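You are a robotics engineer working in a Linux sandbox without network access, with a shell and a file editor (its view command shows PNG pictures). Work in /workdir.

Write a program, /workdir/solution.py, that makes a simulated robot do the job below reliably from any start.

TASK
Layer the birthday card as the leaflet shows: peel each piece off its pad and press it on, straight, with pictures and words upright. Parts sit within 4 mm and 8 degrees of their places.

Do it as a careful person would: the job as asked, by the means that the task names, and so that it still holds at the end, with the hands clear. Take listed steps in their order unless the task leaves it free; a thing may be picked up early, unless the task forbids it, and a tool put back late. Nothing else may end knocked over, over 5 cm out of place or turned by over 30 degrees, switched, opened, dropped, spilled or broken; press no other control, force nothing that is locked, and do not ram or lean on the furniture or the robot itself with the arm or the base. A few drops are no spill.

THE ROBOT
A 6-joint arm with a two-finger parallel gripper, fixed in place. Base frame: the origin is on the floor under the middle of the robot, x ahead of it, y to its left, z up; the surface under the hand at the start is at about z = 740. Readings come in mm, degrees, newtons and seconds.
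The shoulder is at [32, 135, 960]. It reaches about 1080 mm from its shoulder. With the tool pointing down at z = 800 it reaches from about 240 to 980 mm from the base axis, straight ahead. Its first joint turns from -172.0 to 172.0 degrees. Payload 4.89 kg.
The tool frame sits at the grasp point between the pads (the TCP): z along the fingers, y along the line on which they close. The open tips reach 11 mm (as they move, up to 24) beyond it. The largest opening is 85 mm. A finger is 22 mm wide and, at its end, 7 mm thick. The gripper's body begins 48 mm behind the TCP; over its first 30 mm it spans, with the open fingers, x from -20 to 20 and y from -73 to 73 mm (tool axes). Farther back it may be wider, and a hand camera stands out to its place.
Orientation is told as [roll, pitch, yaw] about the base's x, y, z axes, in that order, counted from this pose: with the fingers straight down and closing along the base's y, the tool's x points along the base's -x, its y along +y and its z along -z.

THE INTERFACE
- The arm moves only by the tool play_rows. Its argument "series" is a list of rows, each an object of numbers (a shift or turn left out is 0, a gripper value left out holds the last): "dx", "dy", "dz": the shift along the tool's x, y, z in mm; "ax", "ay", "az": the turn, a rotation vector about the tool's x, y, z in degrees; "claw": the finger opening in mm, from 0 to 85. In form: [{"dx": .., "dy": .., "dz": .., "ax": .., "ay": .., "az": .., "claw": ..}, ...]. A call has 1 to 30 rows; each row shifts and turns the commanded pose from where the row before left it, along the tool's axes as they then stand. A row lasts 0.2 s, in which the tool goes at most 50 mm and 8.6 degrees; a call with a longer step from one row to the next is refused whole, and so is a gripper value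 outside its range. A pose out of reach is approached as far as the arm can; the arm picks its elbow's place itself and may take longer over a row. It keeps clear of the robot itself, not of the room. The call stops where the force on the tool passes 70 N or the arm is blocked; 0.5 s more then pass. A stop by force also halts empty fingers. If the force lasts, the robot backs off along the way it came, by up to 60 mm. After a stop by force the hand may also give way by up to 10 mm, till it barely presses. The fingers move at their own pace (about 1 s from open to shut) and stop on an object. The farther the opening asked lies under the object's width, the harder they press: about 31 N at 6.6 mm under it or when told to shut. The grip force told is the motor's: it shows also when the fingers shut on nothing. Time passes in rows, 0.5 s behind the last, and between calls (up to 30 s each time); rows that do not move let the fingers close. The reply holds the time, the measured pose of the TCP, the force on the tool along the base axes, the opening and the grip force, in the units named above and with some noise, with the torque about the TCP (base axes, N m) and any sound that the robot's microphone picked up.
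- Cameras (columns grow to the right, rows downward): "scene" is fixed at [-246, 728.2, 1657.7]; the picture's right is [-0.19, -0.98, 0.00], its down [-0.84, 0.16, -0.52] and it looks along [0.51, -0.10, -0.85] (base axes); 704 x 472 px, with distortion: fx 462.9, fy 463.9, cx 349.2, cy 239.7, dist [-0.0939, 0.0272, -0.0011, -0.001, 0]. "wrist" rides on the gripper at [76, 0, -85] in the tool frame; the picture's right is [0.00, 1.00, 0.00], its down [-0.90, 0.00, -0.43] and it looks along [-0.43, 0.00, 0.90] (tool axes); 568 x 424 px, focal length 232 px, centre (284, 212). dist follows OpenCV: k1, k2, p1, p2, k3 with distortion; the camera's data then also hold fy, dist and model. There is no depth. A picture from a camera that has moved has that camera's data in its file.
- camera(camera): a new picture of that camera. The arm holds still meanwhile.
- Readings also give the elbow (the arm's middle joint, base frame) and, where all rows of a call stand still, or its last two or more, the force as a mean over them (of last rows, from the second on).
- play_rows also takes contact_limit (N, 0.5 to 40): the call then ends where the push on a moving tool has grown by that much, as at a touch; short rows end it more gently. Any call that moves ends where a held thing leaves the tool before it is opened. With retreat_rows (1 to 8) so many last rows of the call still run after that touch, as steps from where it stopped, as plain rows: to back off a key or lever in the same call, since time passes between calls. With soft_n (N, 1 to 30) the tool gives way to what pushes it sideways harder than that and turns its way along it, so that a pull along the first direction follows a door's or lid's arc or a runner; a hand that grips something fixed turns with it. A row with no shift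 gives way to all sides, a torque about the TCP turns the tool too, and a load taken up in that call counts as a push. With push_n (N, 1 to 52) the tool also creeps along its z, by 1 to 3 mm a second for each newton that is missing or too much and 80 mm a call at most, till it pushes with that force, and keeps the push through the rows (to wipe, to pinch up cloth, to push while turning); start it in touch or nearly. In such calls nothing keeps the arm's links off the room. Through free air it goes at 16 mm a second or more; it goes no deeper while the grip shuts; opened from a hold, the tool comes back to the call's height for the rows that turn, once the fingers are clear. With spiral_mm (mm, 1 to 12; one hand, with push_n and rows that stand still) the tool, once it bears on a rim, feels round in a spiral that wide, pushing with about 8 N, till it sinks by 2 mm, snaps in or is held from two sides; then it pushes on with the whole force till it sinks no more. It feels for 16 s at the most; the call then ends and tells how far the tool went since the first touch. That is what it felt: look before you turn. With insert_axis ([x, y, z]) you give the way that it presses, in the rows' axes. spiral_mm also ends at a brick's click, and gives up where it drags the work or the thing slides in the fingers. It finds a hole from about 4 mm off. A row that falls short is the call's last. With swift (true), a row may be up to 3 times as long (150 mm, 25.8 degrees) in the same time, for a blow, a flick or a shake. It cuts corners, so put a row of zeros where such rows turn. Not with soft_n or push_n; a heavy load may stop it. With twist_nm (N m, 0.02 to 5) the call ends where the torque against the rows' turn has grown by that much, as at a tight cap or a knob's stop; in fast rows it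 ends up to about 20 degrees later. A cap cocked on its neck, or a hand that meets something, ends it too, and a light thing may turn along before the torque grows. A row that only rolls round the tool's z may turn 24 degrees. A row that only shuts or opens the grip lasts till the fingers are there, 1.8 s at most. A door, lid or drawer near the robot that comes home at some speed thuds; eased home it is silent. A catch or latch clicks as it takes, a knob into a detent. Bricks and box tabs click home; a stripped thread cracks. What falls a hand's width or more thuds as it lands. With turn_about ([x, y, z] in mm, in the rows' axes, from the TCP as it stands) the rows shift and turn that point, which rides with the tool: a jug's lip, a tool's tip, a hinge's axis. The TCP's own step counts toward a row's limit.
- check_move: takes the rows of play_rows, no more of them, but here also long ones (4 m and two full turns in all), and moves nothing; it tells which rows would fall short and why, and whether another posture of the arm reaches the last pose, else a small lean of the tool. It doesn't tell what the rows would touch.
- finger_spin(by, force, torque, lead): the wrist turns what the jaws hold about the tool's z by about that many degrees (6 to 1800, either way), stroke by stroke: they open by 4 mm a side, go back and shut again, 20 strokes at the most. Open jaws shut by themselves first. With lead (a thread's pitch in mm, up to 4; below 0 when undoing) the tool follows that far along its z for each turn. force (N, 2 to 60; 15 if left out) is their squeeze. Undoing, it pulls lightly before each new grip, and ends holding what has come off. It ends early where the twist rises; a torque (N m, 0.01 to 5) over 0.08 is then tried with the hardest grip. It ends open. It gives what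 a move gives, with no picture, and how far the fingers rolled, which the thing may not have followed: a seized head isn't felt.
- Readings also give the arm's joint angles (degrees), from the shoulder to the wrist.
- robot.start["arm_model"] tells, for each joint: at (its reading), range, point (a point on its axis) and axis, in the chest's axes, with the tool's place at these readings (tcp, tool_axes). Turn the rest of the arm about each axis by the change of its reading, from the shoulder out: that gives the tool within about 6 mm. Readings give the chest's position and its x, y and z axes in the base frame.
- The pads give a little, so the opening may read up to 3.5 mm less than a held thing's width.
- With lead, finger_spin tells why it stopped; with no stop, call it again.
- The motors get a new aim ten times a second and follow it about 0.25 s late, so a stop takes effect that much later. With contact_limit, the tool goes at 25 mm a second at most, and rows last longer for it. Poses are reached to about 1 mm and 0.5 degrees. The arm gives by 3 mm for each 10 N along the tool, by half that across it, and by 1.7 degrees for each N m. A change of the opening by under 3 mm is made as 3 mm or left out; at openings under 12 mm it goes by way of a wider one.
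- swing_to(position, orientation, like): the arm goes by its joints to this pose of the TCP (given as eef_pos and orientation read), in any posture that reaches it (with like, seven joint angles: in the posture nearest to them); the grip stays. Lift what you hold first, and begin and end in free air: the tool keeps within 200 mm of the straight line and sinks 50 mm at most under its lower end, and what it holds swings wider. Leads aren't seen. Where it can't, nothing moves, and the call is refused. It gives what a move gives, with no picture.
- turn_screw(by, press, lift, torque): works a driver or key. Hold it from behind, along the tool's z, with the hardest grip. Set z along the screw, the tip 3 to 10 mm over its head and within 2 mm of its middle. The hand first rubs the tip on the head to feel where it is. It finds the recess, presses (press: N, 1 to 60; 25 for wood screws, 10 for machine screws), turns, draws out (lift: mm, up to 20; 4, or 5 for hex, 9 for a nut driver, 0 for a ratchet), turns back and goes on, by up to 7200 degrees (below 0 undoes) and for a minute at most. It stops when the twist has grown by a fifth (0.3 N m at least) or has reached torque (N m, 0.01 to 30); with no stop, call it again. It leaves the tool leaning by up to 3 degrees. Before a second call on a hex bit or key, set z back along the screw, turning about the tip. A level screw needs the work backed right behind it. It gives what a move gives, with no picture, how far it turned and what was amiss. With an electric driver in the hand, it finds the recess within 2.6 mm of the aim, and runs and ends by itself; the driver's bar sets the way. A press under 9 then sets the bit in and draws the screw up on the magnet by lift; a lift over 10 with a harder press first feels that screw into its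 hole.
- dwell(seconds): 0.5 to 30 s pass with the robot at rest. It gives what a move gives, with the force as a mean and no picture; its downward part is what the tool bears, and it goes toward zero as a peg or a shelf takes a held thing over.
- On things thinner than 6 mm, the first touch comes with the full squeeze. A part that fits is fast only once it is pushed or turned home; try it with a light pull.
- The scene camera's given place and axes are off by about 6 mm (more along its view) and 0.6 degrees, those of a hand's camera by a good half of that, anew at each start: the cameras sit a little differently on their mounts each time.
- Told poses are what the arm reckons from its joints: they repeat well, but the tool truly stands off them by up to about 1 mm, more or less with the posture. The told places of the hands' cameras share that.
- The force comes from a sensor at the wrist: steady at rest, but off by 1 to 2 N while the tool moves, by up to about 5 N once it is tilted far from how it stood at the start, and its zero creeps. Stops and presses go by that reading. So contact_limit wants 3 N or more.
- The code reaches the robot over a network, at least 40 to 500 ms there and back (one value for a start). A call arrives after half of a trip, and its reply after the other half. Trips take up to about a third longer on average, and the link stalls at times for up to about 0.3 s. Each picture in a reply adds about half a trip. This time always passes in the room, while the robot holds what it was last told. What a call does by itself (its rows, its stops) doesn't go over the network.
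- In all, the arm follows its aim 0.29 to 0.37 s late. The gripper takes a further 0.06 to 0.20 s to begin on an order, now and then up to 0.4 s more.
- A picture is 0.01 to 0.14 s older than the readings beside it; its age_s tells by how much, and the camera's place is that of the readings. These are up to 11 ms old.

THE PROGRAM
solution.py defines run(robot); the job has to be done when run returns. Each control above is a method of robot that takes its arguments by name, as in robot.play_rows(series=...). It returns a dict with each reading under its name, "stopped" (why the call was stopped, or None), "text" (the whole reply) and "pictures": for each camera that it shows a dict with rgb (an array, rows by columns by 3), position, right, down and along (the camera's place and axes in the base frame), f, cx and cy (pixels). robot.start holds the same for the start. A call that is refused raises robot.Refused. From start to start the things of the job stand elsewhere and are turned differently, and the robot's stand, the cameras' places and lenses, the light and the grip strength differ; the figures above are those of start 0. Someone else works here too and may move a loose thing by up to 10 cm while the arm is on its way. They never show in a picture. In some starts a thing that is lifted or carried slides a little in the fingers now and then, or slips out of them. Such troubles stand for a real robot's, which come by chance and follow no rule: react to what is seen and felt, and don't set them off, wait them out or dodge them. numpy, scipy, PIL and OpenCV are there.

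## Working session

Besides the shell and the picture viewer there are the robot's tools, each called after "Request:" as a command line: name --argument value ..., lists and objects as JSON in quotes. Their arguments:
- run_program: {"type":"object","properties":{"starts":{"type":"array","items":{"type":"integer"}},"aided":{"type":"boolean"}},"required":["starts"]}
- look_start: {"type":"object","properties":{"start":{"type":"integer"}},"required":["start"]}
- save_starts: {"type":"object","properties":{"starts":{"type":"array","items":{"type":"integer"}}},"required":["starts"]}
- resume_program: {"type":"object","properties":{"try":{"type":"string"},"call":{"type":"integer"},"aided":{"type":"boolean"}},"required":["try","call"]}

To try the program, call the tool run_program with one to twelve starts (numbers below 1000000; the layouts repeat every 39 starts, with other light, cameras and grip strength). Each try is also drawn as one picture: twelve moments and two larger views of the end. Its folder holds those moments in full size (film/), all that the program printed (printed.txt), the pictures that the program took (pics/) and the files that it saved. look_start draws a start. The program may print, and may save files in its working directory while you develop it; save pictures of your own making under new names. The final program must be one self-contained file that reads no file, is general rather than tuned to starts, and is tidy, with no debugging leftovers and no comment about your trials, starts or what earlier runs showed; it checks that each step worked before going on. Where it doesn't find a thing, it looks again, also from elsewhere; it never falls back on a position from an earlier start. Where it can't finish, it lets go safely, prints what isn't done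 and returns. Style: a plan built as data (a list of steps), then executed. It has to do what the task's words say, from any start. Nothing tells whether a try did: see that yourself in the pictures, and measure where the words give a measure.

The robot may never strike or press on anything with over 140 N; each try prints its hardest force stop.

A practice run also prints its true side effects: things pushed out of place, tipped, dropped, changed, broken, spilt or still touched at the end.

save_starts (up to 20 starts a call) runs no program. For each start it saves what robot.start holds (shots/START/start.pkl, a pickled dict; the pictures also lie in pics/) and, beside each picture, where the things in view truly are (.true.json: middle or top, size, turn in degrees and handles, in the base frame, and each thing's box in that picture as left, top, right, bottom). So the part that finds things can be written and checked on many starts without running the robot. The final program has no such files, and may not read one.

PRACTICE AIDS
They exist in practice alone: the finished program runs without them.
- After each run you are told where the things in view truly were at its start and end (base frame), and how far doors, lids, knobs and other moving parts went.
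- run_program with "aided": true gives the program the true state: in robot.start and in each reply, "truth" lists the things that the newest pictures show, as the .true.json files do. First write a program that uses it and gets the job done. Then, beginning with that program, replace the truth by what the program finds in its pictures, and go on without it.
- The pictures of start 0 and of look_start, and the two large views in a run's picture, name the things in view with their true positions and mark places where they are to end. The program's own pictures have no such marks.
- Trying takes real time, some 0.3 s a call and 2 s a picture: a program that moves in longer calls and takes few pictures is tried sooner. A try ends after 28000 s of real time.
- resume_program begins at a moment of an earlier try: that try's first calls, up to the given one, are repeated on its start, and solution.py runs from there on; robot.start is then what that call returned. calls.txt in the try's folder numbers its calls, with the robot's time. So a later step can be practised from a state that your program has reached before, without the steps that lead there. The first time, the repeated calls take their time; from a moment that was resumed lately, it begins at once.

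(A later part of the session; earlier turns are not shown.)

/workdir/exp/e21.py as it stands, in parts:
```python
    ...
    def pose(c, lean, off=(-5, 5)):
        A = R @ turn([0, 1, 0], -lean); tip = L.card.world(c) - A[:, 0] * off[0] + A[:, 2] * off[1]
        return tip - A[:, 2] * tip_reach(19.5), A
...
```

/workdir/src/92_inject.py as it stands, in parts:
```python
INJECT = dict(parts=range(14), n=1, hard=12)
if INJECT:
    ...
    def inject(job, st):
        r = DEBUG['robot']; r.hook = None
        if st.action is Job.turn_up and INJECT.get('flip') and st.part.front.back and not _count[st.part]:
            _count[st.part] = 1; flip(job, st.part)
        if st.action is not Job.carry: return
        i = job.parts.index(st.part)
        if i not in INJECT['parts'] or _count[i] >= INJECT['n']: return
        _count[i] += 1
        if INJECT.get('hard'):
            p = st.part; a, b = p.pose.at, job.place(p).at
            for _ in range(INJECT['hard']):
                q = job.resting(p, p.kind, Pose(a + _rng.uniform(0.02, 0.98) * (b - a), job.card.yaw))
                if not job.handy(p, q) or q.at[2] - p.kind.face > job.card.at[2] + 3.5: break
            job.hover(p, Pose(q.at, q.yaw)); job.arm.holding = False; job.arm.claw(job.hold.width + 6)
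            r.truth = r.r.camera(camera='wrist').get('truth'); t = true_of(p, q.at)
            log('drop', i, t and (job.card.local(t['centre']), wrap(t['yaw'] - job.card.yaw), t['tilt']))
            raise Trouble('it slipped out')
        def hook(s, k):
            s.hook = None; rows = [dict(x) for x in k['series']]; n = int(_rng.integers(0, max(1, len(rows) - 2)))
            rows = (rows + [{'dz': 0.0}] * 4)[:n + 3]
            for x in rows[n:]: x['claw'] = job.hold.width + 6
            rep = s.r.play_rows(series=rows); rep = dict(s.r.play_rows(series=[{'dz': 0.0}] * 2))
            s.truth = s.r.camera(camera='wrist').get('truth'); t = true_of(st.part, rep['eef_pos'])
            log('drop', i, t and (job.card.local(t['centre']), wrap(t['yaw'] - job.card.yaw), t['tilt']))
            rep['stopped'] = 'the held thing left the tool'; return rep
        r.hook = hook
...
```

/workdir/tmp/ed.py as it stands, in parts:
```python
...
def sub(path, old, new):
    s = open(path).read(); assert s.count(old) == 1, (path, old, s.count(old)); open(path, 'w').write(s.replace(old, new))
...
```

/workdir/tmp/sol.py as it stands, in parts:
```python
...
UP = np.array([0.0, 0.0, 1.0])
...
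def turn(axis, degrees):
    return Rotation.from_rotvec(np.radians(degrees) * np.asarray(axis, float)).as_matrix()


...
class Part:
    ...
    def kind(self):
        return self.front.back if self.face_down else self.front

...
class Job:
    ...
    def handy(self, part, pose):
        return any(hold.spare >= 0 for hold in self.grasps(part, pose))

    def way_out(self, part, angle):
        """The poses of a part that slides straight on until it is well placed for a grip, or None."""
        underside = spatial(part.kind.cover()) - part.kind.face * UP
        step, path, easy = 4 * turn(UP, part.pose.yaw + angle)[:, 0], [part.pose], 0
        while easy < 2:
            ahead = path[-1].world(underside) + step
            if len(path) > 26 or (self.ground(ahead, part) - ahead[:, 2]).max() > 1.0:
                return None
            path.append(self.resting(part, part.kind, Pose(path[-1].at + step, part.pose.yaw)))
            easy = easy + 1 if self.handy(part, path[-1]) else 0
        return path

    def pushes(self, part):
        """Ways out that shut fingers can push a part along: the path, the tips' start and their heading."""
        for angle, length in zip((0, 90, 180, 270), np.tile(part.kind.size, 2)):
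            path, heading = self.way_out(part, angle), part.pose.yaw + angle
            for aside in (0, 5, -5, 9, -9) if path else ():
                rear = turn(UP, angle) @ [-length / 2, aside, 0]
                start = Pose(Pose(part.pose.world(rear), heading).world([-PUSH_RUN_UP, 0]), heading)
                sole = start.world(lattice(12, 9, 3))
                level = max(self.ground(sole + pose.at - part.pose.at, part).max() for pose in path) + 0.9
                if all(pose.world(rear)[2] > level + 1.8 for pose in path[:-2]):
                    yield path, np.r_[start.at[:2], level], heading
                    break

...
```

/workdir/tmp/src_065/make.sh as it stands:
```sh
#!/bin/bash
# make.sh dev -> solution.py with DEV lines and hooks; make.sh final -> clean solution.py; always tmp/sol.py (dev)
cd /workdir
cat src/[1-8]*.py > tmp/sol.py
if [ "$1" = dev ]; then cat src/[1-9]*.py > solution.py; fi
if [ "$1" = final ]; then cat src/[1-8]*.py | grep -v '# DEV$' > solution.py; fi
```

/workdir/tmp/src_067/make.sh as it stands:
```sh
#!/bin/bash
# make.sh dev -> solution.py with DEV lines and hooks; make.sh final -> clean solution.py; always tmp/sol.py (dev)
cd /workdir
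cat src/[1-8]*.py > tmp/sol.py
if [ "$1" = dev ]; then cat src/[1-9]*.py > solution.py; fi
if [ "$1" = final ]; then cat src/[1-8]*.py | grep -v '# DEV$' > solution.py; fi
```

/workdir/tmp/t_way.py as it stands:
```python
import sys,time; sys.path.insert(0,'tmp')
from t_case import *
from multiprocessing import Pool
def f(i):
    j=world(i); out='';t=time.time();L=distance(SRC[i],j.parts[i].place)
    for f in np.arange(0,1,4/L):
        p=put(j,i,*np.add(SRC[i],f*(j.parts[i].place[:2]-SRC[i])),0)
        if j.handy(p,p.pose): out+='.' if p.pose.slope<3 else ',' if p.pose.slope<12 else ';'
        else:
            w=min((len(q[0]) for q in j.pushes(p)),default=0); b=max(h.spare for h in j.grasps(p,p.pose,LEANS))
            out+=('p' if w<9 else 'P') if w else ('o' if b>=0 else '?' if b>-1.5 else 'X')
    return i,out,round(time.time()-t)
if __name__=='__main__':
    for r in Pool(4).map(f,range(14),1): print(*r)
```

Request:
run_program --starts '[13,18,22,24,26,5]' --aided true

```text
start 13: the program ran to its end; ended at 2299 s after 1544 calls; force stops 0; side effects: none; picture: runs/068_start13/film.png
truly, at the start (base frame, mm): floral mat middle [145.0, 718.0, 766.0], turned -45.0 degrees; dandelion tile middle [216.0, 788.0, 766.0], turned -45.0 degrees; floral mat middle [87.0, 776.0, 766.0], turned -45.0 degrees; dandelion tile middle [158.0, 846.0, 766.0], turned -45.0 degrees; floral mat middle [29.0, 834.0, 766.0], turned -45.0 degrees; dandelion tile middle [100.0, 904.0, 766.0], turned -45.0 degrees; mug topper middle [519.0, 484.0, 766.0], turned -45.0 degrees; purple butterfly topper middle [463.0, 541.0, 766.0], turned -45.0 degrees; yellow butterfly topper middle [576.0, 428.0, 766.0], turned -45.0 degrees; champagne foil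 strip middle [329.0, 760.0, 766.0], turned -45.0 degrees; sentiment strip middle [435.0, 654.0, 766.0], turned -45.0 degrees; paper rose middle [392.0, 470.0, 769.0], turned -45.0 degrees; paper rose middle [435.0, 428.0, 769.0], turned -45.0 degrees; resin bow middle [491.0, 371.0, 768.0], turned -45.0 degrees
truly, at the end (base frame, mm): floral mat middle [328.0, 575.0, 763.0], turned -45.0 degrees; dandelion tile middle [327.0, 574.0, 767.0], turned -46.0 degrees; floral mat middle [289.0, 614.0, 763.0], turned -45.0 degrees; dandelion tile middle [287.0, 615.0, 767.0], turned -45.0 degrees; floral mat middle [248.0, 654.0, 763.0], turned -45.0 degrees; dandelion tile middle [248.0, 653.0, 767.0], turned -45.0 degrees; mug topper middle [289.0, 615.0, 771.0], turned -46.0 degrees; purple butterfly topper middle [245.0, 651.0, 771.0], turned -44.0 degrees; yellow butterfly topper middle [323.0, 571.0, 771.0], turned -44.0 degrees; champagne foil strip middle [250.0, 577.0, 763.0], turned -45.0 degrees; sentiment strip middle [251.0, 577.0, 767.0], turned -45.0 degrees; paper rose middle [199.0, 628.0, 765.0], turned -46.0 degrees; paper rose middle [301.0, 526.0, 765.0], turned 122.0 degrees; resin bow middle [317.0, 643.0, 765.0], turned -46.0 degrees; penciled card blank middle [279.0, 605.0, 760.0], turned -45.0 degrees; card making board middle [318.0, 644.0, 752.0], turned -45.0 degrees
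retrieve failed on the dandelion tile for (0, 12): it sticks to the card
inspect failed on the floral mat for (-56, 12): it doesn't lie in its place
retrieve failed on the bow for (0, 52): the fingers didn't close on it
retrieve failed on the bow for (0, 52): the fingers didn't close on it
inspect failed on the bow for (0, 52): it lies face down
retrieve failed on the bow for (0, 52): the fingers didn't close on it
inspect failed on the bow for (0, 52): it lies face down
The card is finished.
end END worst [2.5 1.0] card tilt 0 []

start 18: the program ran to its end; ended at 2048 s after 1361 calls; force stops 0; side effects: none; picture: runs/068_start18/film.png
truly, at the start (base frame, mm): floral mat middle [110.0, 753.0, 766.0], turned -45.0 degrees; dandelion tile middle [180.0, 824.0, 766.0], turned -45.0 degrees; floral mat middle [52.0, 811.0, 766.0], turned -45.0 degrees; dandelion tile middle [122.0, 882.0, 766.0], turned -45.0 degrees; floral mat middle [-6.0, 869.0, 766.0], turned -45.0 degrees; dandelion tile middle [64.0, 940.0, 766.0], turned -45.0 degrees; mug topper middle [484.0, 520.0, 766.0], turned -45.0 degrees; purple butterfly topper middle [428.0, 576.0, 766.0], turned -45.0 degrees; yellow butterfly topper middle [541.0, 463.0, 766.0], turned -45.0 degrees; champagne foil strip middle [293.0, 795.0, 766.0], turned -45.0 degrees; sentiment strip middle [400.0, 689.0, 766.0], turned -45.0 degrees; paper rose middle [357.0, 506.0, 769.0], turned -45.0 degrees; paper rose middle [400.0, 463.0, 769.0], turned -45.0 degrees; resin bow middle [456.0, 407.0, 768.0], turned -45.0 degrees; penciled card blank middle [244.0, 640.0, 760.0], turned -45.0 degrees; card making board middle [283.0, 679.0, 752.0], turned -45.0 degrees
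truly, at the end (base frame, mm): floral mat middle [294.0, 609.0, 763.0], turned -45.0 degrees; dandelion tile middle [292.0, 608.0, 767.0], turned -45.0 degrees; floral mat middle [252.0, 648.0, 763.0], turned -45.0 degrees; dandelion tile middle [253.0, 648.0, 767.0], turned -45.0 degrees; floral mat middle [213.0, 688.0, 763.0], turned -45.0 degrees; dandelion tile middle [214.0, 688.0, 767.0], turned -45.0 degrees; mug topper middle [253.0, 648.0, 771.0], turned -46.0 degrees; purple butterfly topper middle [209.0, 684.0, 771.0], turned -45.0 degrees; yellow butterfly topper middle [287.0, 604.0, 771.0], turned -46.0 degrees; champagne foil strip middle [300.0, 803.0, 768.0], turned -45.0 degrees; sentiment strip middle [400.0, 690.0, 766.0], turned -45.0 degrees; paper rose middle [357.0, 506.0, 769.0], turned -45.0 degrees; paper rose middle [400.0, 463.0, 769.0], turned -45.0 degrees; resin bow middle [456.0, 407.0, 768.0], turned -45.0 degrees; penciled card blank middle [244.0, 640.0, 760.0], turned -45.0 degrees; card making board middle [283.0, 679.0, 752.0], turned -45.0 degrees
retrieve failed on the floral mat for (56, 12): it sticks to the card
inspect failed on the floral mat for (0, 12): it doesn't lie in its place
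inspect failed on the floral mat for (-56, 12): it doesn't lie in its place
inspect failed on the dandelion tile for (56, 12): it doesn't lie in its place
retrieve failed on the foil strip for (0, -41): it is nowhere to be seen
locate failed on the foil strip for (0, -41): it is nowhere to be seen
locate failed on the foil strip for (0, -41): it is nowhere to be seen
locate failed on the foil strip for (0, -41): it is nowhere to be seen
locate failed on the foil strip for (0, -41): it is nowhere to be seen
Not done: the foil strip for (0, -41); the sentiment strip for (0, -41); the bow for (0, 52); the rose for (-73, -41); the rose for (73, -41)
end END worst [210.0 1.0] card tilt 0 [[the foil strip for (0, -41) 210.0 0.00 90 -6.0]]

start 22: the program ran to its end; ended at 1840 s after 1244 calls; force stops 0; side effects: none; picture: runs/068_start22/film.png
truly, at the start (base frame, mm): floral mat middle [110.0, 753.0, 766.0], turned -45.0 degrees; dandelion tile middle [180.0, 824.0, 766.0], turned -45.0 degrees; floral mat middle [52.0, 811.0, 766.0], turned -45.0 degrees; dandelion tile middle [122.0, 882.0, 766.0], turned -45.0 degrees; floral mat middle [-6.0, 869.0, 766.0], turned -45.0 degrees; dandelion tile middle [64.0, 940.0, 766.0], turned -45.0 degrees; mug topper middle [484.0, 520.0, 766.0], turned -45.0 degrees; purple butterfly topper middle [428.0, 576.0, 766.0], turned -45.0 degrees; yellow butterfly topper middle [541.0, 463.0, 766.0], turned -45.0 degrees; champagne foil strip middle [293.0, 795.0, 766.0], turned -45.0 degrees; sentiment strip middle [400.0, 689.0, 766.0], turned -45.0 degrees; paper rose middle [357.0, 506.0, 769.0], turned -45.0 degrees; paper rose middle [400.0, 463.0, 769.0], turned -45.0 degrees; resin bow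 middle [456.0, 407.0, 768.0], turned -45.0 degrees; penciled card blank middle [244.0, 640.0, 760.0], turned -45.0 degrees; card making board middle [283.0, 679.0, 752.0], turned -45.0 degrees
truly, at the end (base frame, mm): floral mat middle [293.0, 610.0, 763.0], turned -45.0 degrees; dandelion tile middle [293.0, 610.0, 767.0], turned -45.0 degrees; floral mat middle [253.0, 650.0, 763.0], turned -45.0 degrees; dandelion tile middle [252.0, 649.0, 767.0], turned -45.0 degrees; floral mat middle [213.0, 688.0, 763.0], turned -45.0 degrees; dandelion tile middle [213.0, 688.0, 767.0], turned -44.0 degrees; mug topper middle [253.0, 649.0, 771.0], turned -46.0 degrees; purple butterfly topper middle [209.0, 684.0, 771.0], turned -45.0 degrees; yellow butterfly topper middle [288.0, 606.0, 771.0], turned -45.0 degrees; champagne foil strip middle [215.0, 611.0, 763.0], turned -45.0 degrees; sentiment strip middle [213.0, 610.0, 767.0], turned -45.0 degrees; paper rose middle [163.0, 663.0, 765.0], turned -45.0 degrees; paper rose middle [267.0, 560.0, 765.0], turned -45.0 degrees; resin bow middle [281.0, 677.0, 765.0], turned -45.0 degrees; penciled card blank middle [244.0, 640.0, 760.0], turned -45.0 degrees; card making board middle [283.0, 679.0, 752.0], turned -45.0 degrees
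inspect failed on the floral mat for (-56, 12): it doesn't lie in its place
inspect failed on the dandelion tile for (0, 12): it doesn't lie in its place
The card is finished.
end END worst [2.2 1.0] card tilt 0 []

start 24: the program ran to its end; ended at 1892 s after 1029 calls; force stops 0; side effects: none; picture: runs/068_start24/film.png
truly, at the start (base frame, mm): floral mat middle [110.0, 753.0, 766.0], turned -45.0 degrees; dandelion tile middle [180.0, 824.0, 766.0], turned -45.0 degrees; floral mat middle [52.0, 811.0, 766.0], turned -45.0 degrees; dandelion tile middle [122.0, 882.0, 766.0], turned -45.0 degrees; floral mat middle [-6.0, 869.0, 766.0], turned -45.0 degrees; dandelion tile middle [64.0, 940.0, 766.0], turned -45.0 degrees; mug topper middle [484.0, 520.0, 766.0], turned -45.0 degrees; purple butterfly topper middle [428.0, 576.0, 766.0], turned -45.0 degrees; yellow butterfly topper middle [541.0, 463.0, 766.0], turned -45.0 degrees; champagne foil strip middle [293.0, 795.0, 766.0], turned -45.0 degrees; sentiment strip middle [400.0, 689.0, 766.0], turned -45.0 degrees; paper rose middle [357.0, 506.0, 769.0], turned -45.0 degrees; paper rose middle [400.0, 463.0, 769.0], turned -45.0 degrees; resin bow middle [456.0, 407.0, 768.0], turned -45.0 degrees; penciled card blank middle [244.0, 640.0, 760.0], turned -45.0 degrees; card making board middle [283.0, 679.0, 752.0], turned -45.0 degrees
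truly, at the end (base frame, mm): floral mat middle [292.0, 609.0, 763.0], turned -45.0 degrees; dandelion tile middle [292.0, 610.0, 767.0], turned -45.0 degrees; floral mat middle [253.0, 650.0, 763.0], turned -45.0 degrees; dandelion tile middle [252.0, 649.0, 767.0], turned -45.0 degrees; floral mat middle [212.0, 689.0, 763.0], turned -45.0 degrees; dandelion tile middle [213.0, 689.0, 767.0], turned -45.0 degrees; mug topper middle [252.0, 649.0, 771.0], turned -46.0 degrees; purple butterfly topper middle [209.0, 685.0, 771.0], turned -45.0 degrees; yellow butterfly topper middle [288.0, 605.0, 771.0], turned -45.0 degrees; champagne foil strip middle [214.0, 612.0, 763.0], turned -45.0 degrees; sentiment strip middle [258.0, 600.0, 768.0], turned -45.0 degrees; paper rose middle [357.0, 506.0, 769.0], turned -45.0 degrees; paper rose middle [400.0, 463.0, 769.0], turned -45.0 degrees; resin bow middle [456.0, 407.0, 768.0], turned -45.0 degrees; penciled card blank middle [244.0, 641.0, 760.0], turned -45.0 degrees; card making board middle [283.0, 679.0, 752.0], turned -45.0 degrees
inspect failed on the floral mat for (0, 12): it doesn't lie in its place
inspect failed on the floral mat for (-56, 12): it doesn't lie in its place
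retrieve failed on the sentiment strip for (0, -41): the fingers can't get at it
retrieve failed on the sentiment strip for (0, -41): the fingers can't get at it
retrieve failed on the sentiment strip for (0, -41): the fingers can't get at it
retrieve failed on the sentiment strip for (0, -41): the fingers can't get at it
retrieve failed on the sentiment strip for (0, -41): the fingers can't get at it
retrieve failed on the sentiment strip for (0, -41): the fingers can't get at it
Not done: the sentiment strip for (0, -41); the bow for (0, 52); the rose for (-73, -41); the rose for (73, -41)
end END worst [44.6 1.0] card tilt 0 [[the sentiment strip for (0, -41) 44.6 0.00 30 -4.0]]

start 26: the program ran to its end; ended at 2010 s after 1384 calls; force stops 0; side effects: none; picture: runs/068_start26/film.png
truly, at the start (base frame, mm): floral mat middle [216.0, 788.0, 766.0], turned -45.0 degrees; dandelion tile middle [286.0, 859.0, 766.0], turned -45.0 degrees; floral mat middle [158.0, 846.0, 766.0], turned -45.0 degrees; dandelion tile middle [228.0, 917.0, 766.0], turned -45.0 degrees; floral mat middle [100.0, 904.0, 766.0], turned -45.0 degrees; dandelion tile middle [170.0, 975.0, 766.0], turned -45.0 degrees; mug topper middle [590.0, 555.0, 766.0], turned -45.0 degrees; purple butterfly topper middle [534.0, 612.0, 766.0], turned -45.0 degrees; yellow butterfly topper middle [647.0, 499.0, 766.0], turned -45.0 degrees; champagne foil strip middle [400.0, 831.0, 766.0], turned -45.0 degrees; sentiment strip middle [506.0, 725.0, 766.0], turned -45.0 degrees; paper rose middle [463.0, 541.0, 769.0], turned -45.0 degrees; paper rose middle [506.0, 499.0, 769.0], turned -45.0 degrees; resin bow middle [562.0, 442.0, 768.0], turned -45.0 degrees
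truly, at the end (base frame, mm): floral mat middle [398.0, 644.0, 763.0], turned -44.0 degrees; dandelion tile middle [398.0, 644.0, 767.0], turned -45.0 degrees; floral mat middle [359.0, 684.0, 763.0], turned -45.0 degrees; dandelion tile middle [360.0, 684.0, 767.0], turned -45.0 degrees; floral mat middle [319.0, 723.0, 763.0], turned -44.0 degrees; dandelion tile middle [319.0, 726.0, 767.0], turned -45.0 degrees; mug topper middle [358.0, 685.0, 771.0], turned -45.0 degrees; purple butterfly topper middle [315.0, 719.0, 771.0], turned -45.0 degrees; yellow butterfly topper middle [395.0, 640.0, 771.0], turned -44.0 degrees; champagne foil strip middle [321.0, 646.0, 763.0], turned -45.0 degrees; sentiment strip middle [322.0, 645.0, 767.0], turned -45.0 degrees; paper rose middle [269.0, 698.0, 765.0], turned -45.0 degrees; paper rose middle [374.0, 595.0, 765.0], turned -43.0 degrees; resin bow middle [387.0, 711.0, 765.0], turned -45.0 degrees; penciled card blank middle [351.0, 675.0, 760.0], turned -45.0 degrees; card making board middle [389.0, 714.0, 752.0], turned -45.0 degrees
inspect failed on the floral mat for (-56, 12): it doesn't lie in its place
inspect failed on the dandelion tile for (-56, 12): it doesn't lie in its place
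inspect failed on the floral mat for (-56, 12): it doesn't lie in its place
The card is finished.
end END worst [3.0 1.0] card tilt 0 [[the dandelion tile for (-56, 12) 3.0 0.00 0 0.00]]

start 5: the program ran to its end; ended at 1835 s after 1286 calls; force stops 0; side effects: none; picture: runs/068_start5/film.png
truly, at the start (base frame, mm): floral mat middle [110.0, 753.0, 766.0], turned -45.0 degrees; dandelion tile middle [180.0, 824.0, 766.0], turned -45.0 degrees; floral mat middle [52.0, 811.0, 766.0], turned -45.0 degrees; dandelion tile middle [122.0, 882.0, 766.0], turned -45.0 degrees; floral mat middle [-6.0, 869.0, 766.0], turned -45.0 degrees; dandelion tile middle [64.0, 940.0, 766.0], turned -45.0 degrees; mug topper middle [484.0, 520.0, 766.0], turned -45.0 degrees; purple butterfly topper middle [428.0, 576.0, 766.0], turned -45.0 degrees; yellow butterfly topper middle [541.0, 463.0, 766.0], turned -45.0 degrees; champagne foil strip middle [293.0, 795.0, 766.0], turned -45.0 degrees; sentiment strip middle [400.0, 689.0, 766.0], turned -45.0 degrees; paper rose middle [357.0, 506.0, 769.0], turned -45.0 degrees; paper rose middle [400.0, 463.0, 769.0], turned -45.0 degrees; resin bow middle [456.0, 407.0, 768.0], turned -45.0 degrees; penciled card blank middle [244.0, 640.0, 760.0], turned -45.0 degrees; card making board middle [283.0, 679.0, 752.0], turned -45.0 degrees
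truly, at the end (base frame, mm): floral mat middle [292.0, 609.0, 763.0], turned -45.0 degrees; dandelion tile middle [292.0, 609.0, 767.0], turned -45.0 degrees; floral mat middle [253.0, 647.0, 763.0], turned -45.0 degrees; dandelion tile middle [252.0, 648.0, 767.0], turned -45.0 degrees; floral mat middle [213.0, 688.0, 763.0], turned -45.0 degrees; dandelion tile middle [213.0, 689.0, 767.0], turned -45.0 degrees; mug topper middle [252.0, 649.0, 771.0], turned -46.0 degrees; purple butterfly topper middle [209.0, 683.0, 771.0], turned -44.0 degrees; yellow butterfly topper middle [288.0, 604.0, 771.0], turned -45.0 degrees; champagne foil strip middle [215.0, 610.0, 763.0], turned -45.0 degrees; sentiment strip middle [213.0, 610.0, 767.0], turned -46.0 degrees; paper rose middle [163.0, 662.0, 765.0], turned -56.0 degrees; paper rose middle [267.0, 559.0, 765.0], turned -47.0 degrees; resin bow middle [281.0, 676.0, 765.0], turned -45.0 degrees; penciled card blank middle [244.0, 640.0, 760.0], turned -45.0 degrees; card making board middle [283.0, 679.0, 752.0], turned -45.0 degrees
retrieve failed on the dandelion tile for (0, 12): it sticks to the card
inspect failed on the bow for (0, 52): it lies face down
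retrieve failed on the rose for (-73, -41): it sticks to the card
retrieve failed on the rose for (-73, -41): the fingers didn't close on it
The card is finished.
end END worst [2.2 1.0] card tilt 0 []
```

```bash
cd /workdir; cp -r src tmp/src_068; for d in runs/068_*; do echo == $d; grep -E "^(push|drop)" $d/log.txt | awk '/^drop/{d=$2} /^push /{printf "%s %s", d, $0} /^pushed/{print " ->",$2,$3,$4}' | sed 's/short.*\] ->/->/' | cut -c1-120;  grep -B1 "^fail it doesn't lie" $d/log.txt | grep ^check | cut -c1-110; done; awk '/^drop/{b=""} {b=b"\n"$0} END{print b}' runs/068_start18/log.txt | grep -E "^(drop|locate|hold|grip|fail|push|stop|loose)" | head -14 | cut -c1-130
```

```text
== runs/068_start13
7 push [81.5 37.6 9.7] 26.0 [93.5 37.3 5.6] -> [95.7 37.6 5.2]
7 push [95.7 37.6 5.2] 11.1 [97.2 49.5 3.3] -> [96.1 50.5 3.4]
9 push [-30.5 41.1 11.1] 33.3 [-70.5 40.0 10.5] -> [-71.6 51.4 6.0]
11 push [398.3 -3.6 -6.9] 36.9 [404.0 -14.1 -8.4] -> [426.8 -8.6 -16.5]
check pic 60 0.82 vs place [0.00 14.5 0.00] 0.00 vs truth [0.91 0.07 2.3] -0.35 tilt 0
== runs/068_start18
check pic 53 0.33 vs place [0.50 0.50 0.00] 0.00 vs truth [55.5 0.57 3.2] -0.01 tilt 0
check pic 98 0.34 vs place [1.5 0.50 0.00] 0.00 vs truth [-56.2 0.71 3.2] -0.22 tilt 0
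check pic 148 0.24 vs place [-4.0 -4.5 0.00] -89.8 vs truth [51.0 -4.9 3.2] -89.6 tilt 0
== runs/068_start22
7 push [201.9 72.6 2.1] 14.1 [209.9 72.5 -2.0] -> [203.8 73.1 -2.0]
check pic 78 0.33 vs place [1.0 -0.50 0.00] 0.00 vs truth [-54.0 0.21 3.1] -0.03 tilt 0
check pic 108 0.22 vs place [1.5 -1.5 0.00] 0.00 vs truth [-54.3 -1.9 3.1] 0.36 tilt 0
== runs/068_start24
6 push [46.5 43.9 9.0] 22.8 [54.5 43.3 9.2] -> [54.6 47.2 8.2]
7 push [87.9 36.4 7.7] 21.1 [95.9 36.9 5.1] -> [95.4 37.0 5.2]
9 push [-7.5 -27.6 6.1] 9.8 [-39.5 -27.5 6.1] -> [-40.4 -29.7 5.9]
10 push [9.2 -18.5 10.3] 15.7 [37.2 -19.0 10.4] -> [38.7 -20.2 7.6]
check pic 66 0.34 vs place [0.50 0.00 0.00] 0.00 vs truth [-53.8 0.40 3.2] -0.21 tilt 0
check pic 94 0.30 vs place [1.5 -0.50 0.00] 0.00 vs truth [-54.0 -1.5 3.2] -0.61 tilt 0
== runs/068_start26
8 push [272.7 66.5 3.2] 22.8 [280.7 66.8 2.1] -> [279.0 69.1 2.2]
10 push [36.4 50.0 4.0] 0.00 [44.4 50.0 4.0] -> [44.7 50.0 4.0]
check pic 87 0.26 vs place [1.5 0.50 0.00] 0.00 vs truth [-55.0 -0.22 2.9] 0.11 tilt 0
check pic 103 0.88 vs place [0.50 3.5 0.00] 0.00 vs truth [-0.24 0.03 2.9] 0.17 tilt 0
check pic 110 0.30 vs place [1.5 -0.50 0.00] 0.00 vs truth [-55.3 -1.2 2.9] 0.16 tilt 0
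== runs/068_start5
9 push [-2.2 -37.2 4.0] 0.00 [-38.2 -37.6 4.0] -> [-38.6 -37.6 4.0]
drop 9 [[-23.0 22.0 12.8] -0.95 0]
fail it slipped out
locate pic 189 0.84 vs place [-24.6 62.0 12.0] -0.33 vs truth [-1.6 -1.1 3.2] 0.62 tilt 0
hold [0.33 [0.00 0.00 19.2] 26 38.0] tilt 0.00
grip 26.1 18.8
loose [-0.00 1.00 0.00] [0.40 0.75 -0.17]
stop stopped in row 7: the held thing left the tool; the commande [121.7 720.9 809.5]
fail it slipped out of the fingers
locate pic 192 0.69 vs place [-132.3 28.9 3.5] -1.4 vs truth [-24.2 0.52 -1.3] 0.55 tilt 7
locate pic 193 0.61 vs place [-108.5 27.7 7.9] -1.4 vs truth [-0.46 -0.65 3.1] 0.55 tilt 7
locate pic 195 0.69 vs place [-132.8 29.4 3.5] -1.4 vs truth [-23.7 0.54 -1.3] 0.55 tilt 7
locate pic 196 0.60 vs place [-109.7 28.0 8.1] -1.4 vs truth [-0.61 -0.87 3.3] 0.55 tilt 7
locate pic 200 0.52 vs place [-109.0 29.2 8.4] -1.4 vs truth [0.07 0.29 3.5] 0.46 tilt 7
hold [1.5 [-17.4 0.00 16.7] 26 38.0] tilt 25.3
```

```bash
cd /workdir && python3 - <<'E'
import sys; sys.path.insert(0,'tmp')
from ed import *
sub(J,'"""The poses of a part that slides straight on until it is well placed for a grip, or None."""','"""The poses of a part that slides straight on until it is handy or lies much flatter, or None."""')
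sub(J,"easy = easy + 1 if self.handy(part, path[-1]) else 0","easy = easy + 1 if path[-1].slope < part.pose.slope - 12 or self.handy(part, path[-1]) else 0")
sub(J,"""        for angle, length in zip((0, 90, 180, 270), np.tile(part.kind.size, 2)):
            path, heading = self.way_out(part, angle), part.pose.yaw + angle
            for aside in (0, 5, -5, 9, -9) if path else ():
                rear = turn(UP, angle) @ [-length / 2, aside, 0]
""","""        for angle in (0, 90, 180, 270):
            path, heading = self.way_out(part, angle), part.pose.yaw + angle
            length, width = np.roll(part.kind.size, angle // 90)
            for aside, side in product(np.arange(0, max(10, 0.3 * width), 3), (1, -1)) if path else ():
                rear = turn(UP, angle) @ [-length / 2, side * aside, 0]
""")
sub('src/92_inject.py',"INJECT = dict(parts=range(14), n=1, hard=12)","INJECT = dict(parts=[9, 10, 12], n=3, hard=30)")
sub('src/92_inject.py'," or q.at[2] - p.kind.face > job.card.at[2] + 3.5: break"," or i < 9 and q.at[2] - p.kind.face > job.card.at[2] + 3.5: break")
E
src/make.sh dev; sed -i 's/range(14),1)/(7,9,10,12),1)/' tmp/t_way.py; OMP_NUM_THREADS=1 python3 tmp/t_way.py
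```

```text
7 ....;;;;;.....pppp;;;;;;........P,,,,.,,p,,;;p;.................... 7
9 ...ppp....pppppp,,,,,....,,pppp;..........pppPPPPP. 34
10 ..pp.......ppppp.,,.......pppX;,..........XXXPPP... 24
12 ..;;..........;;.,,.....;???o;p;;;;;;;;;..................;;;.. 7
```

Request:
run_program --starts '[28,29,32,33]' --aided true

```text
start 28: the program ran to its end; ended at 1430 s after 896 calls; force stops 0; side effects: none; picture: runs/069_start28/film.png
truly, at the start (base frame, mm): floral mat middle [110.0, 753.0, 766.0], turned -45.0 degrees; dandelion tile middle [180.0, 824.0, 766.0], turned -45.0 degrees; floral mat middle [52.0, 811.0, 766.0], turned -45.0 degrees; dandelion tile middle [122.0, 882.0, 766.0], turned -45.0 degrees; floral mat middle [-6.0, 869.0, 766.0], turned -45.0 degrees; dandelion tile middle [64.0, 940.0, 766.0], turned -45.0 degrees; mug topper middle [484.0, 520.0, 766.0], turned -45.0 degrees; purple butterfly topper middle [428.0, 576.0, 766.0], turned -45.0 degrees; yellow butterfly topper middle [541.0, 463.0, 766.0], turned -45.0 degrees; champagne foil strip middle [293.0, 795.0, 766.0], turned -45.0 degrees; sentiment strip middle [400.0, 689.0, 766.0], turned -45.0 degrees; paper rose middle [357.0, 506.0, 769.0], turned -45.0 degrees; paper rose middle [400.0, 463.0, 769.0], turned -45.0 degrees; resin bow middle [456.0, 407.0, 768.0], turned -45.0 degrees; penciled card blank middle [244.0, 640.0, 760.0], turned -45.0 degrees
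truly, at the end (base frame, mm): floral mat middle [290.0, 615.0, 763.0], turned -45.0 degrees; dandelion tile middle [291.0, 615.0, 767.0], turned -45.0 degrees; floral mat middle [252.0, 648.0, 763.0], turned -45.0 degrees; dandelion tile middle [253.0, 648.0, 767.0], turned -45.0 degrees; floral mat middle [213.0, 687.0, 763.0], turned -45.0 degrees; dandelion tile middle [213.0, 689.0, 767.0], turned -45.0 degrees; mug topper middle [253.0, 648.0, 771.0], turned -46.0 degrees; purple butterfly topper middle [209.0, 684.0, 771.0], turned -45.0 degrees; yellow butterfly topper middle [287.0, 611.0, 771.0], turned -45.0 degrees; champagne foil strip middle [215.0, 611.0, 763.0], turned -45.0 degrees; sentiment strip middle [177.0, 865.0, 757.0], turned 136.0 degrees; paper rose middle [357.0, 506.0, 769.0], turned -45.0 degrees; paper rose middle [400.0, 463.0, 769.0], turned -45.0 degrees; resin bow middle [456.0, 407.0, 768.0], turned -45.0 degrees; penciled card blank middle [244.0, 640.0, 760.0], turned -45.0 degrees; card making board middle [283.0, 679.0, 752.0], turned -45.0 degrees
retrieve failed on the foil strip for (0, -41): the fingers can't get at it
retrieve failed on the sentiment strip for (0, -41): the fingers can't get at it
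retrieve failed on the sentiment strip for (0, -41): the fingers didn't close on it
locate failed on the sentiment strip for (0, -41): it is nowhere to be seen
locate failed on the sentiment strip for (0, -41): it is nowhere to be seen
locate failed on the sentiment strip for (0, -41): it is nowhere to be seen
locate failed on the sentiment strip for (0, -41): it is nowhere to be seen
locate failed on the sentiment strip for (0, -41): it is nowhere to be seen
locate failed on the sentiment strip for (0, -41): it is nowhere to be seen
Not done: the sentiment strip for (0, -41); the bow for (0, 52); the rose for (-73, -41); the rose for (73, -41)
end END worst [256.8 179.0] card tilt 0 [[the floral mat for (56, 12) 6.5 0.00 0 0.00] [the dandelion tile for (56, 12) 6.2 0.00 0 0.00] [the yellow butterfly for (56, 6) 6.4 0.00 0 0.00] [the sentiment strip for (0, -41) 256.8 179.0 180 -10.0]]

start 29: the program ran to its end; ended at 965 s after 637 calls; force stops 0; side effects: none; picture: runs/069_start29/film.png
truly, at the start (base frame, mm): floral mat middle [74.0, 788.0, 766.0], turned -45.0 degrees; dandelion tile middle [145.0, 859.0, 766.0], turned -45.0 degrees; floral mat middle [16.0, 846.0, 766.0], turned -45.0 degrees; dandelion tile middle [87.0, 917.0, 766.0], turned -45.0 degrees; floral mat middle [-42.0, 904.0, 766.0], turned -45.0 degrees; dandelion tile middle [29.0, 975.0, 766.0], turned -45.0 degrees; mug topper middle [449.0, 555.0, 766.0], turned -45.0 degrees; purple butterfly topper middle [392.0, 612.0, 766.0], turned -45.0 degrees; yellow butterfly topper middle [506.0, 499.0, 766.0], turned -45.0 degrees; champagne foil strip middle [258.0, 831.0, 766.0], turned -45.0 degrees; sentiment strip middle [364.0, 725.0, 766.0], turned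 -45.0 degrees; paper rose middle [322.0, 541.0, 769.0], turned -45.0 degrees; paper rose middle [364.0, 499.0, 769.0], turned -45.0 degrees; resin bow middle [421.0, 442.0, 768.0], turned -45.0 degrees; penciled card blank middle [209.0, 675.0, 760.0], turned -45.0 degrees; card making board middle [247.0, 714.0, 752.0], turned -45.0 degrees
truly, at the end (base frame, mm): floral mat middle [257.0, 645.0, 763.0], turned -45.0 degrees; dandelion tile middle [256.0, 646.0, 767.0], turned -45.0 degrees; floral mat middle [216.0, 685.0, 763.0], turned -45.0 degrees; dandelion tile middle [217.0, 684.0, 767.0], turned -45.0 degrees; floral mat middle [177.0, 724.0, 763.0], turned -44.0 degrees; dandelion tile middle [177.0, 724.0, 767.0], turned -45.0 degrees; mug topper middle [217.0, 684.0, 771.0], turned -45.0 degrees; purple butterfly topper middle [172.0, 719.0, 771.0], turned -45.0 degrees; yellow butterfly topper middle [252.0, 640.0, 771.0], turned -45.0 degrees; champagne foil strip middle [179.0, 647.0, 763.0], turned -45.0 degrees; sentiment strip middle [197.0, 660.0, 767.0], turned -45.0 degrees; paper rose middle [322.0, 541.0, 769.0], turned -45.0 degrees; paper rose middle [364.0, 499.0, 769.0], turned -45.0 degrees; resin bow middle [421.0, 442.0, 768.0], turned -45.0 degrees; penciled card blank middle [208.0, 676.0, 760.0], turned -45.0 degrees; card making board middle [247.0, 714.0, 752.0], turned -45.0 degrees
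retrieve failed on the sentiment strip for (0, -41): the fingers can't get at it
retrieve failed on the sentiment strip for (0, -41): the fingers can't get at it
retrieve failed on the sentiment strip for (0, -41): the fingers can't get at it
retrieve failed on the sentiment strip for (0, -41): the fingers can't get at it
retrieve failed on the sentiment strip for (0, -41): the fingers can't get at it
retrieve failed on the sentiment strip for (0, -41): the fingers can't get at it
retrieve failed on the sentiment strip for (0, -41): the fingers can't get at it
retrieve failed on the sentiment strip for (0, -41): the fingers can't get at it
Not done: the sentiment strip for (0, -41); the bow for (0, 52); the rose for (-73, -41); the rose for (73, -41)
end END worst [22.2 1.0] card tilt 0 [[the sentiment strip for (0, -41) 22.2 0.00 29 -4.0]]

start 32: the program ran to its end; ended at 1598 s after 1168 calls; force stops 0; side effects: none; picture: runs/069_start32/film.png
truly, at the start (base frame, mm): floral mat middle [145.0, 788.0, 766.0], turned -45.0 degrees; dandelion tile middle [216.0, 859.0, 766.0], turned -45.0 degrees; floral mat middle [87.0, 846.0, 766.0], turned -45.0 degrees; dandelion tile middle [158.0, 917.0, 766.0], turned -45.0 degrees; floral mat middle [29.0, 904.0, 766.0], turned -45.0 degrees; dandelion tile middle [100.0, 975.0, 766.0], turned -45.0 degrees; mug topper middle [519.0, 555.0, 766.0], turned -45.0 degrees; purple butterfly topper middle [463.0, 612.0, 766.0], turned -45.0 degrees; yellow butterfly topper middle [576.0, 499.0, 766.0], turned -45.0 degrees; champagne foil strip middle [329.0, 831.0, 766.0], turned -45.0 degrees; sentiment strip middle [435.0, 725.0, 766.0], turned -45.0 degrees; paper rose middle [392.0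, 541.0, 769.0], turned -45.0 degrees; paper rose middle [435.0, 499.0, 769.0], turned -45.0 degrees; resin bow middle [491.0, 442.0, 768.0], turned -45.0 degrees
truly, at the end (base frame, mm): floral mat middle [328.0, 646.0, 763.0], turned -45.0 degrees; dandelion tile middle [328.0, 645.0, 767.0], turned -45.0 degrees; floral mat middle [288.0, 685.0, 763.0], turned -45.0 degrees; dandelion tile middle [289.0, 685.0, 767.0], turned -45.0 degrees; floral mat middle [248.0, 724.0, 763.0], turned -45.0 degrees; dandelion tile middle [249.0, 725.0, 767.0], turned -45.0 degrees; mug topper middle [289.0, 685.0, 771.0], turned -46.0 degrees; purple butterfly topper middle [245.0, 720.0, 771.0], turned -45.0 degrees; yellow butterfly topper middle [323.0, 641.0, 771.0], turned -45.0 degrees; champagne foil strip middle [250.0, 648.0, 763.0], turned -45.0 degrees; sentiment strip middle [423.0, 715.0, 764.0], turned -45.0 degrees; paper rose middle [392.0, 541.0, 769.0], turned -45.0 degrees; paper rose middle [435.0, 499.0, 769.0], turned -45.0 degrees; resin bow middle [491.0, 442.0, 768.0], turned -45.0 degrees; penciled card blank middle [279.0, 676.0, 760.0], turned -45.0 degrees; card making board middle [318.0, 714.0, 752.0], turned -45.0 degrees
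release failed on the dandelion tile for (-56, 12): it doesn't lie in its place
inspect failed on the floral mat for (-56, 12): it doesn't lie in its place
push_clear failed on the sentiment strip for (0, -41): it is nowhere to be seen
locate failed on the sentiment strip for (0, -41): it is nowhere to be seen
locate failed on the sentiment strip for (0, -41): it is nowhere to be seen
locate failed on the sentiment strip for (0, -41): it is nowhere to be seen
locate failed on the sentiment strip for (0, -41): it is nowhere to be seen
locate failed on the sentiment strip for (0, -41): it is nowhere to be seen
locate failed on the sentiment strip for (0, -41): it is nowhere to be seen
locate failed on the sentiment strip for (0, -41): it is nowhere to be seen
Not done: the sentiment strip for (0, -41); the bow for (0, 52); the rose for (-73, -41); the rose for (73, -41)
end END worst [185.9 1.0] card tilt 0 [[the sentiment strip for (0, -41) 185.9 0.00 90 -10.0]]

start 33: the program ran to its end; ended at 1471 s after 987 calls; force stops 0; side effects: none; picture: runs/069_start33/film.png
truly, at the start (base frame, mm): floral mat middle [145.0, 718.0, 766.0], turned -45.0 degrees; dandelion tile middle [216.0, 788.0, 766.0], turned -45.0 degrees; floral mat middle [87.0, 776.0, 766.0], turned -45.0 degrees; dandelion tile middle [158.0, 846.0, 766.0], turned -45.0 degrees; floral mat middle [29.0, 834.0, 766.0], turned -45.0 degrees; dandelion tile middle [100.0, 904.0, 766.0], turned -45.0 degrees; mug topper middle [519.0, 484.0, 766.0], turned -45.0 degrees; purple butterfly topper middle [463.0, 541.0, 766.0], turned -45.0 degrees; yellow butterfly topper middle [576.0, 428.0, 766.0], turned -45.0 degrees; champagne foil strip middle [329.0, 760.0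, 766.0], turned -45.0 degrees; sentiment strip middle [435.0, 654.0, 766.0], turned -45.0 degrees; paper rose middle [392.0, 470.0, 769.0], turned -45.0 degrees; paper rose middle [435.0, 428.0, 769.0], turned -45.0 degrees; resin bow middle [491.0, 371.0, 768.0], turned -45.0 degrees
truly, at the end (base frame, mm): floral mat middle [327.0, 574.0, 763.0], turned -46.0 degrees; dandelion tile middle [327.0, 574.0, 767.0], turned -47.0 degrees; floral mat middle [287.0, 612.0, 763.0], turned -46.0 degrees; dandelion tile middle [287.0, 612.0, 767.0], turned -45.0 degrees; floral mat middle [248.0, 653.0, 763.0], turned -46.0 degrees; dandelion tile middle [249.0, 652.0, 767.0], turned -46.0 degrees; mug topper middle [287.0, 613.0, 771.0], turned -47.0 degrees; purple butterfly topper middle [244.0, 647.0, 771.0], turned -45.0 degrees; yellow butterfly topper middle [323.0, 569.0, 771.0], turned -46.0 degrees; champagne foil strip middle [250.0, 576.0, 763.0], turned -46.0 degrees; sentiment strip middle [251.0, 575.0, 767.0], turned -46.0 degrees; paper rose middle [312.0, 534.0, 765.0], turned -44.0 degrees; paper rose middle [435.0, 428.0, 769.0], turned -45.0 degrees; resin bow middle [317.0, 640.0, 765.0], turned -46.0 degrees; penciled card blank middle [279.0, 604.0, 760.0], turned -45.0 degrees; card making board middle [318.0, 644.0, 752.0], turned -45.0 degrees
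inspect failed on the floral mat for (-56, 12): it doesn't lie in its place
retrieve failed on the rose for (-73, -41): the fingers didn't close on it
retrieve failed on the rose for (-73, -41): the fingers didn't close on it
retrieve failed on the rose for (-73, -41): the fingers didn't close on it
retrieve failed on the rose for (-73, -41): the fingers didn't close on it
retrieve failed on the rose for (-73, -41): the fingers didn't close on it
retrieve failed on the rose for (-73, -41): it stayed behind
retrieve failed on the rose for (-73, -41): the fingers didn't close on it
retrieve failed on the rose for (-73, -41): the fingers didn't close on it
Not done: the rose for (-73, -41); the rose for (73, -41)
end END worst [146.6 2.0] card tilt 0 [[the rose for (-73, -41) 146.6 0.00 0 0.00]]
```

```bash
cd /workdir; awk '/-- locate_5/{p=1} p{print} /^fail/{if(p)exit}' runs/069_start32/log.txt | grep -v "^--" | cut -c1-130; for s in 28 29 32 33; do echo == $s; awk '/^drop/{b=""} {b=b"\n"$0} END{print b}' runs/069_start$s/log.txt | grep -E "^(drop|locate|hold|grip|push |loose|strip)" | head -11 | sed 's/vs place//; s/short.*//' | cut -c1-110; done
```

```text
locate pic 34 0.90 vs place [-283.0 73.6 -1.0] 0.06 vs truth [-0.26 0.51 2.1] 0.03 tilt 0
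hold [1.5 [8.4 0.00 16.0] 48 60.0] tilt 0.00
grip 48.1 21.0
card [47 47 0.12] [-0.53 0.07 0.00]
hand pic 35 0.74 vs place [-0.01 0.00 21.5] -0.00 vs truth [-0.74 0.25 4.5] 0.04 tilt 2
stop stopped in row 11: the force on the tool changed by as much  [253.5 717.0 788.7]
lower [-0.13 -0.73 -0.40]
card [47 47 0.11] [0.10 0.23 0.00]
laid pic 36 0.71 vs place [2.5 -3.0 0.00] 0.00 vs truth [-0.26 -0.43 -5.9] 1.1 tilt 18
card [87 87 0.11] [0.53 -0.21 0.00]
check pic 37 0.66 vs place [11.9 -21.6 0.00] 42.2 vs truth [0.50 1.3 -1.9] -0.76 tilt 14
fail it doesn't lie in its place
== 28
drop 10 [[7.2 -26.1 5.4] 0.08 24]
locate pic 98 0.77  [6.9 15.6 -0.87] 0.18 vs truth [-0.30 0.66 1.7] 0.10 tilt 24
push [7.0 -25.3 7.1] 23.1 [15.0 -25.3 8.0] 
locate pic 100 0.71  [14.5 16.0 -0.94] 0.17 vs truth [-0.58 0.23 2.6] 0.10 tilt 22
push [14.3 -25.1 7.1] 22.8 [22.3 -25.1 8.0] 
locate pic 102 0.67  [22.8 15.8 -0.78] -0.39 vs truth [-0.55 0.12 1.8] -0.42 tilt 22
push [22.7 -25.1 7.2] 21.5 [30.7 -25.2 8.0] 
locate pic 104 0.68  [30.8 16.1 -1.00] -0.37 vs truth [-0.29 1.1 1.6] -0.42 tilt 22
locate pic 106 0.68  [31.0 16.0 -0.83] -0.33 vs truth [-0.29 0.92 1.7] -0.42 tilt 22
push [31.1 -25.0 7.2] 22.9 [39.1 -25.0 8.0] 
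locate pic 108 0.68  [38.6 16.3 -0.97] 0.17 vs truth [0.15 1.1 1.6] 0.10 tilt 23
== 29
drop 10 [[8.9 -18.0 5.6] -0.05 30]
locate pic 127 0.70  [9.4 22.2 0.11] 0.57 vs truth [0.46 -0.77 2.5] 0.62 tilt 30
push [9.5 -19.0 8.1] 32.7 [1.5 -19.1 10.2] 
locate pic 129 0.69  [4.1 21.7 -0.13] 0.06 vs truth [1.4 -0.38 2.2] 0.10 tilt 29
locate pic 131 0.69  [3.6 22.1 -0.13] 0.19 vs truth [1.0 -0.37 2.2] 0.10 tilt 29
locate pic 133 0.69  [3.7 21.7 -0.39] 0.18 vs truth [1.1 -0.63 2.0] 0.10 tilt 29
locate pic 135 0.69  [3.7 22.0 -0.13] 0.18 vs truth [1.2 -0.45 2.2] 0.10 tilt 29
locate pic 137 0.70  [4.0 22.1 -0.13] 0.20 vs truth [1.3 -0.26 2.2] 0.10 tilt 29
locate pic 139 0.69  [3.5 21.9 -0.13] 0.16 vs truth [1.0 -0.31 2.2] 0.10 tilt 29
locate pic 141 0.69  [3.9 21.9 -0.13] 0.18 vs truth [1.2 -0.38 2.2] 0.10 tilt 29
locate pic 143 0.70  [3.7 21.7 -0.39] 0.17 vs truth [1.3 -0.78 2.0] 0.10 tilt 29
== 32
drop 10 [[74.4 134.5 1.9] -0.12 48]
locate pic 128 0.72  [74.1 176.2 -3.8] 0.08 vs truth [-0.26 0.78 2.3] 0.20 tilt 48
push [74.1 135.2 4.2] 36.9 [74.1 123.2 -2.0] 
locate pic 129 0.34  [48.2 126.6 -6.0] 0.08 vs truth [-26.2 -43.2 -0.94] 0.20 tilt 90
locate pic 131 0.34  [46.7 126.2 -6.0] 0.14 vs truth [-26.7 -43.2 -0.94] 0.20 tilt 90
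locate pic 135 0.44  [-103.7 49.8 -4.6] -89.9 vs truth [-177.1 -119.6 0.44] -89.8 tilt 90
locate pic 136 0.40  [-58.9 111.8 -4.2] -179.7 vs truth [-132.3 -57.6 0.83] -179.7 tilt 90
locate pic 137 0.35  [4.4 119.3 -4.6] 179.7 vs truth [-69.0 -50.1 0.44] 179.8 tilt 90
locate pic 138 0.35  [110.0 10.7 -6.2] -89.9 vs truth [36.6 -158.7 -1.1] -89.8 tilt 90
locate pic 147 0.46  [-5.2 308.1 -25.0] 171.9 vs truth [-78.6 138.7 -19.9] 172.0 tilt 90
locate pic 148 0.41  [60.8 269.7 -25.0] 179.7 vs truth [-12.5 100.3 -19.9] 179.8 tilt 90
== 33
drop 12 [[62.9 -26.0 6.6] -0.99 16]
locate pic 203 0.82  [136.2 15.9 2.1] 0.01 vs truth [0.24 0.87 -0.53] 1.0 tilt 16
push [63.1 -24.6 6.1] 14.6 [71.1 -24.6 4.0] 
locate pic 205 0.86  [145.1 15.9 0.00] 0.04 vs truth [0.76 0.37 0.36] -2.0 tilt 0
hold [-0.85 [6.8 -6.8 22.6] 19.5 25.5] tilt 0.00
grip 11.5 1.4
locate pic 207 0.86  [145.5 16.0 0.00] 0.06 vs truth [0.55 -0.34 0.36] -2.0 tilt 0
hold [-1.2 [0.00 6.7 23.0] 19.5 31.5] tilt 0.00
grip 14.0 0.70
locate pic 209 0.86  [145.9 14.2 0.00] -0.18 vs truth [0.35 0.28 0.36] 0.00 tilt 0
hold [-1.2 [15.3 0.00 23.0] 19.5 25.5] tilt 0.00
```

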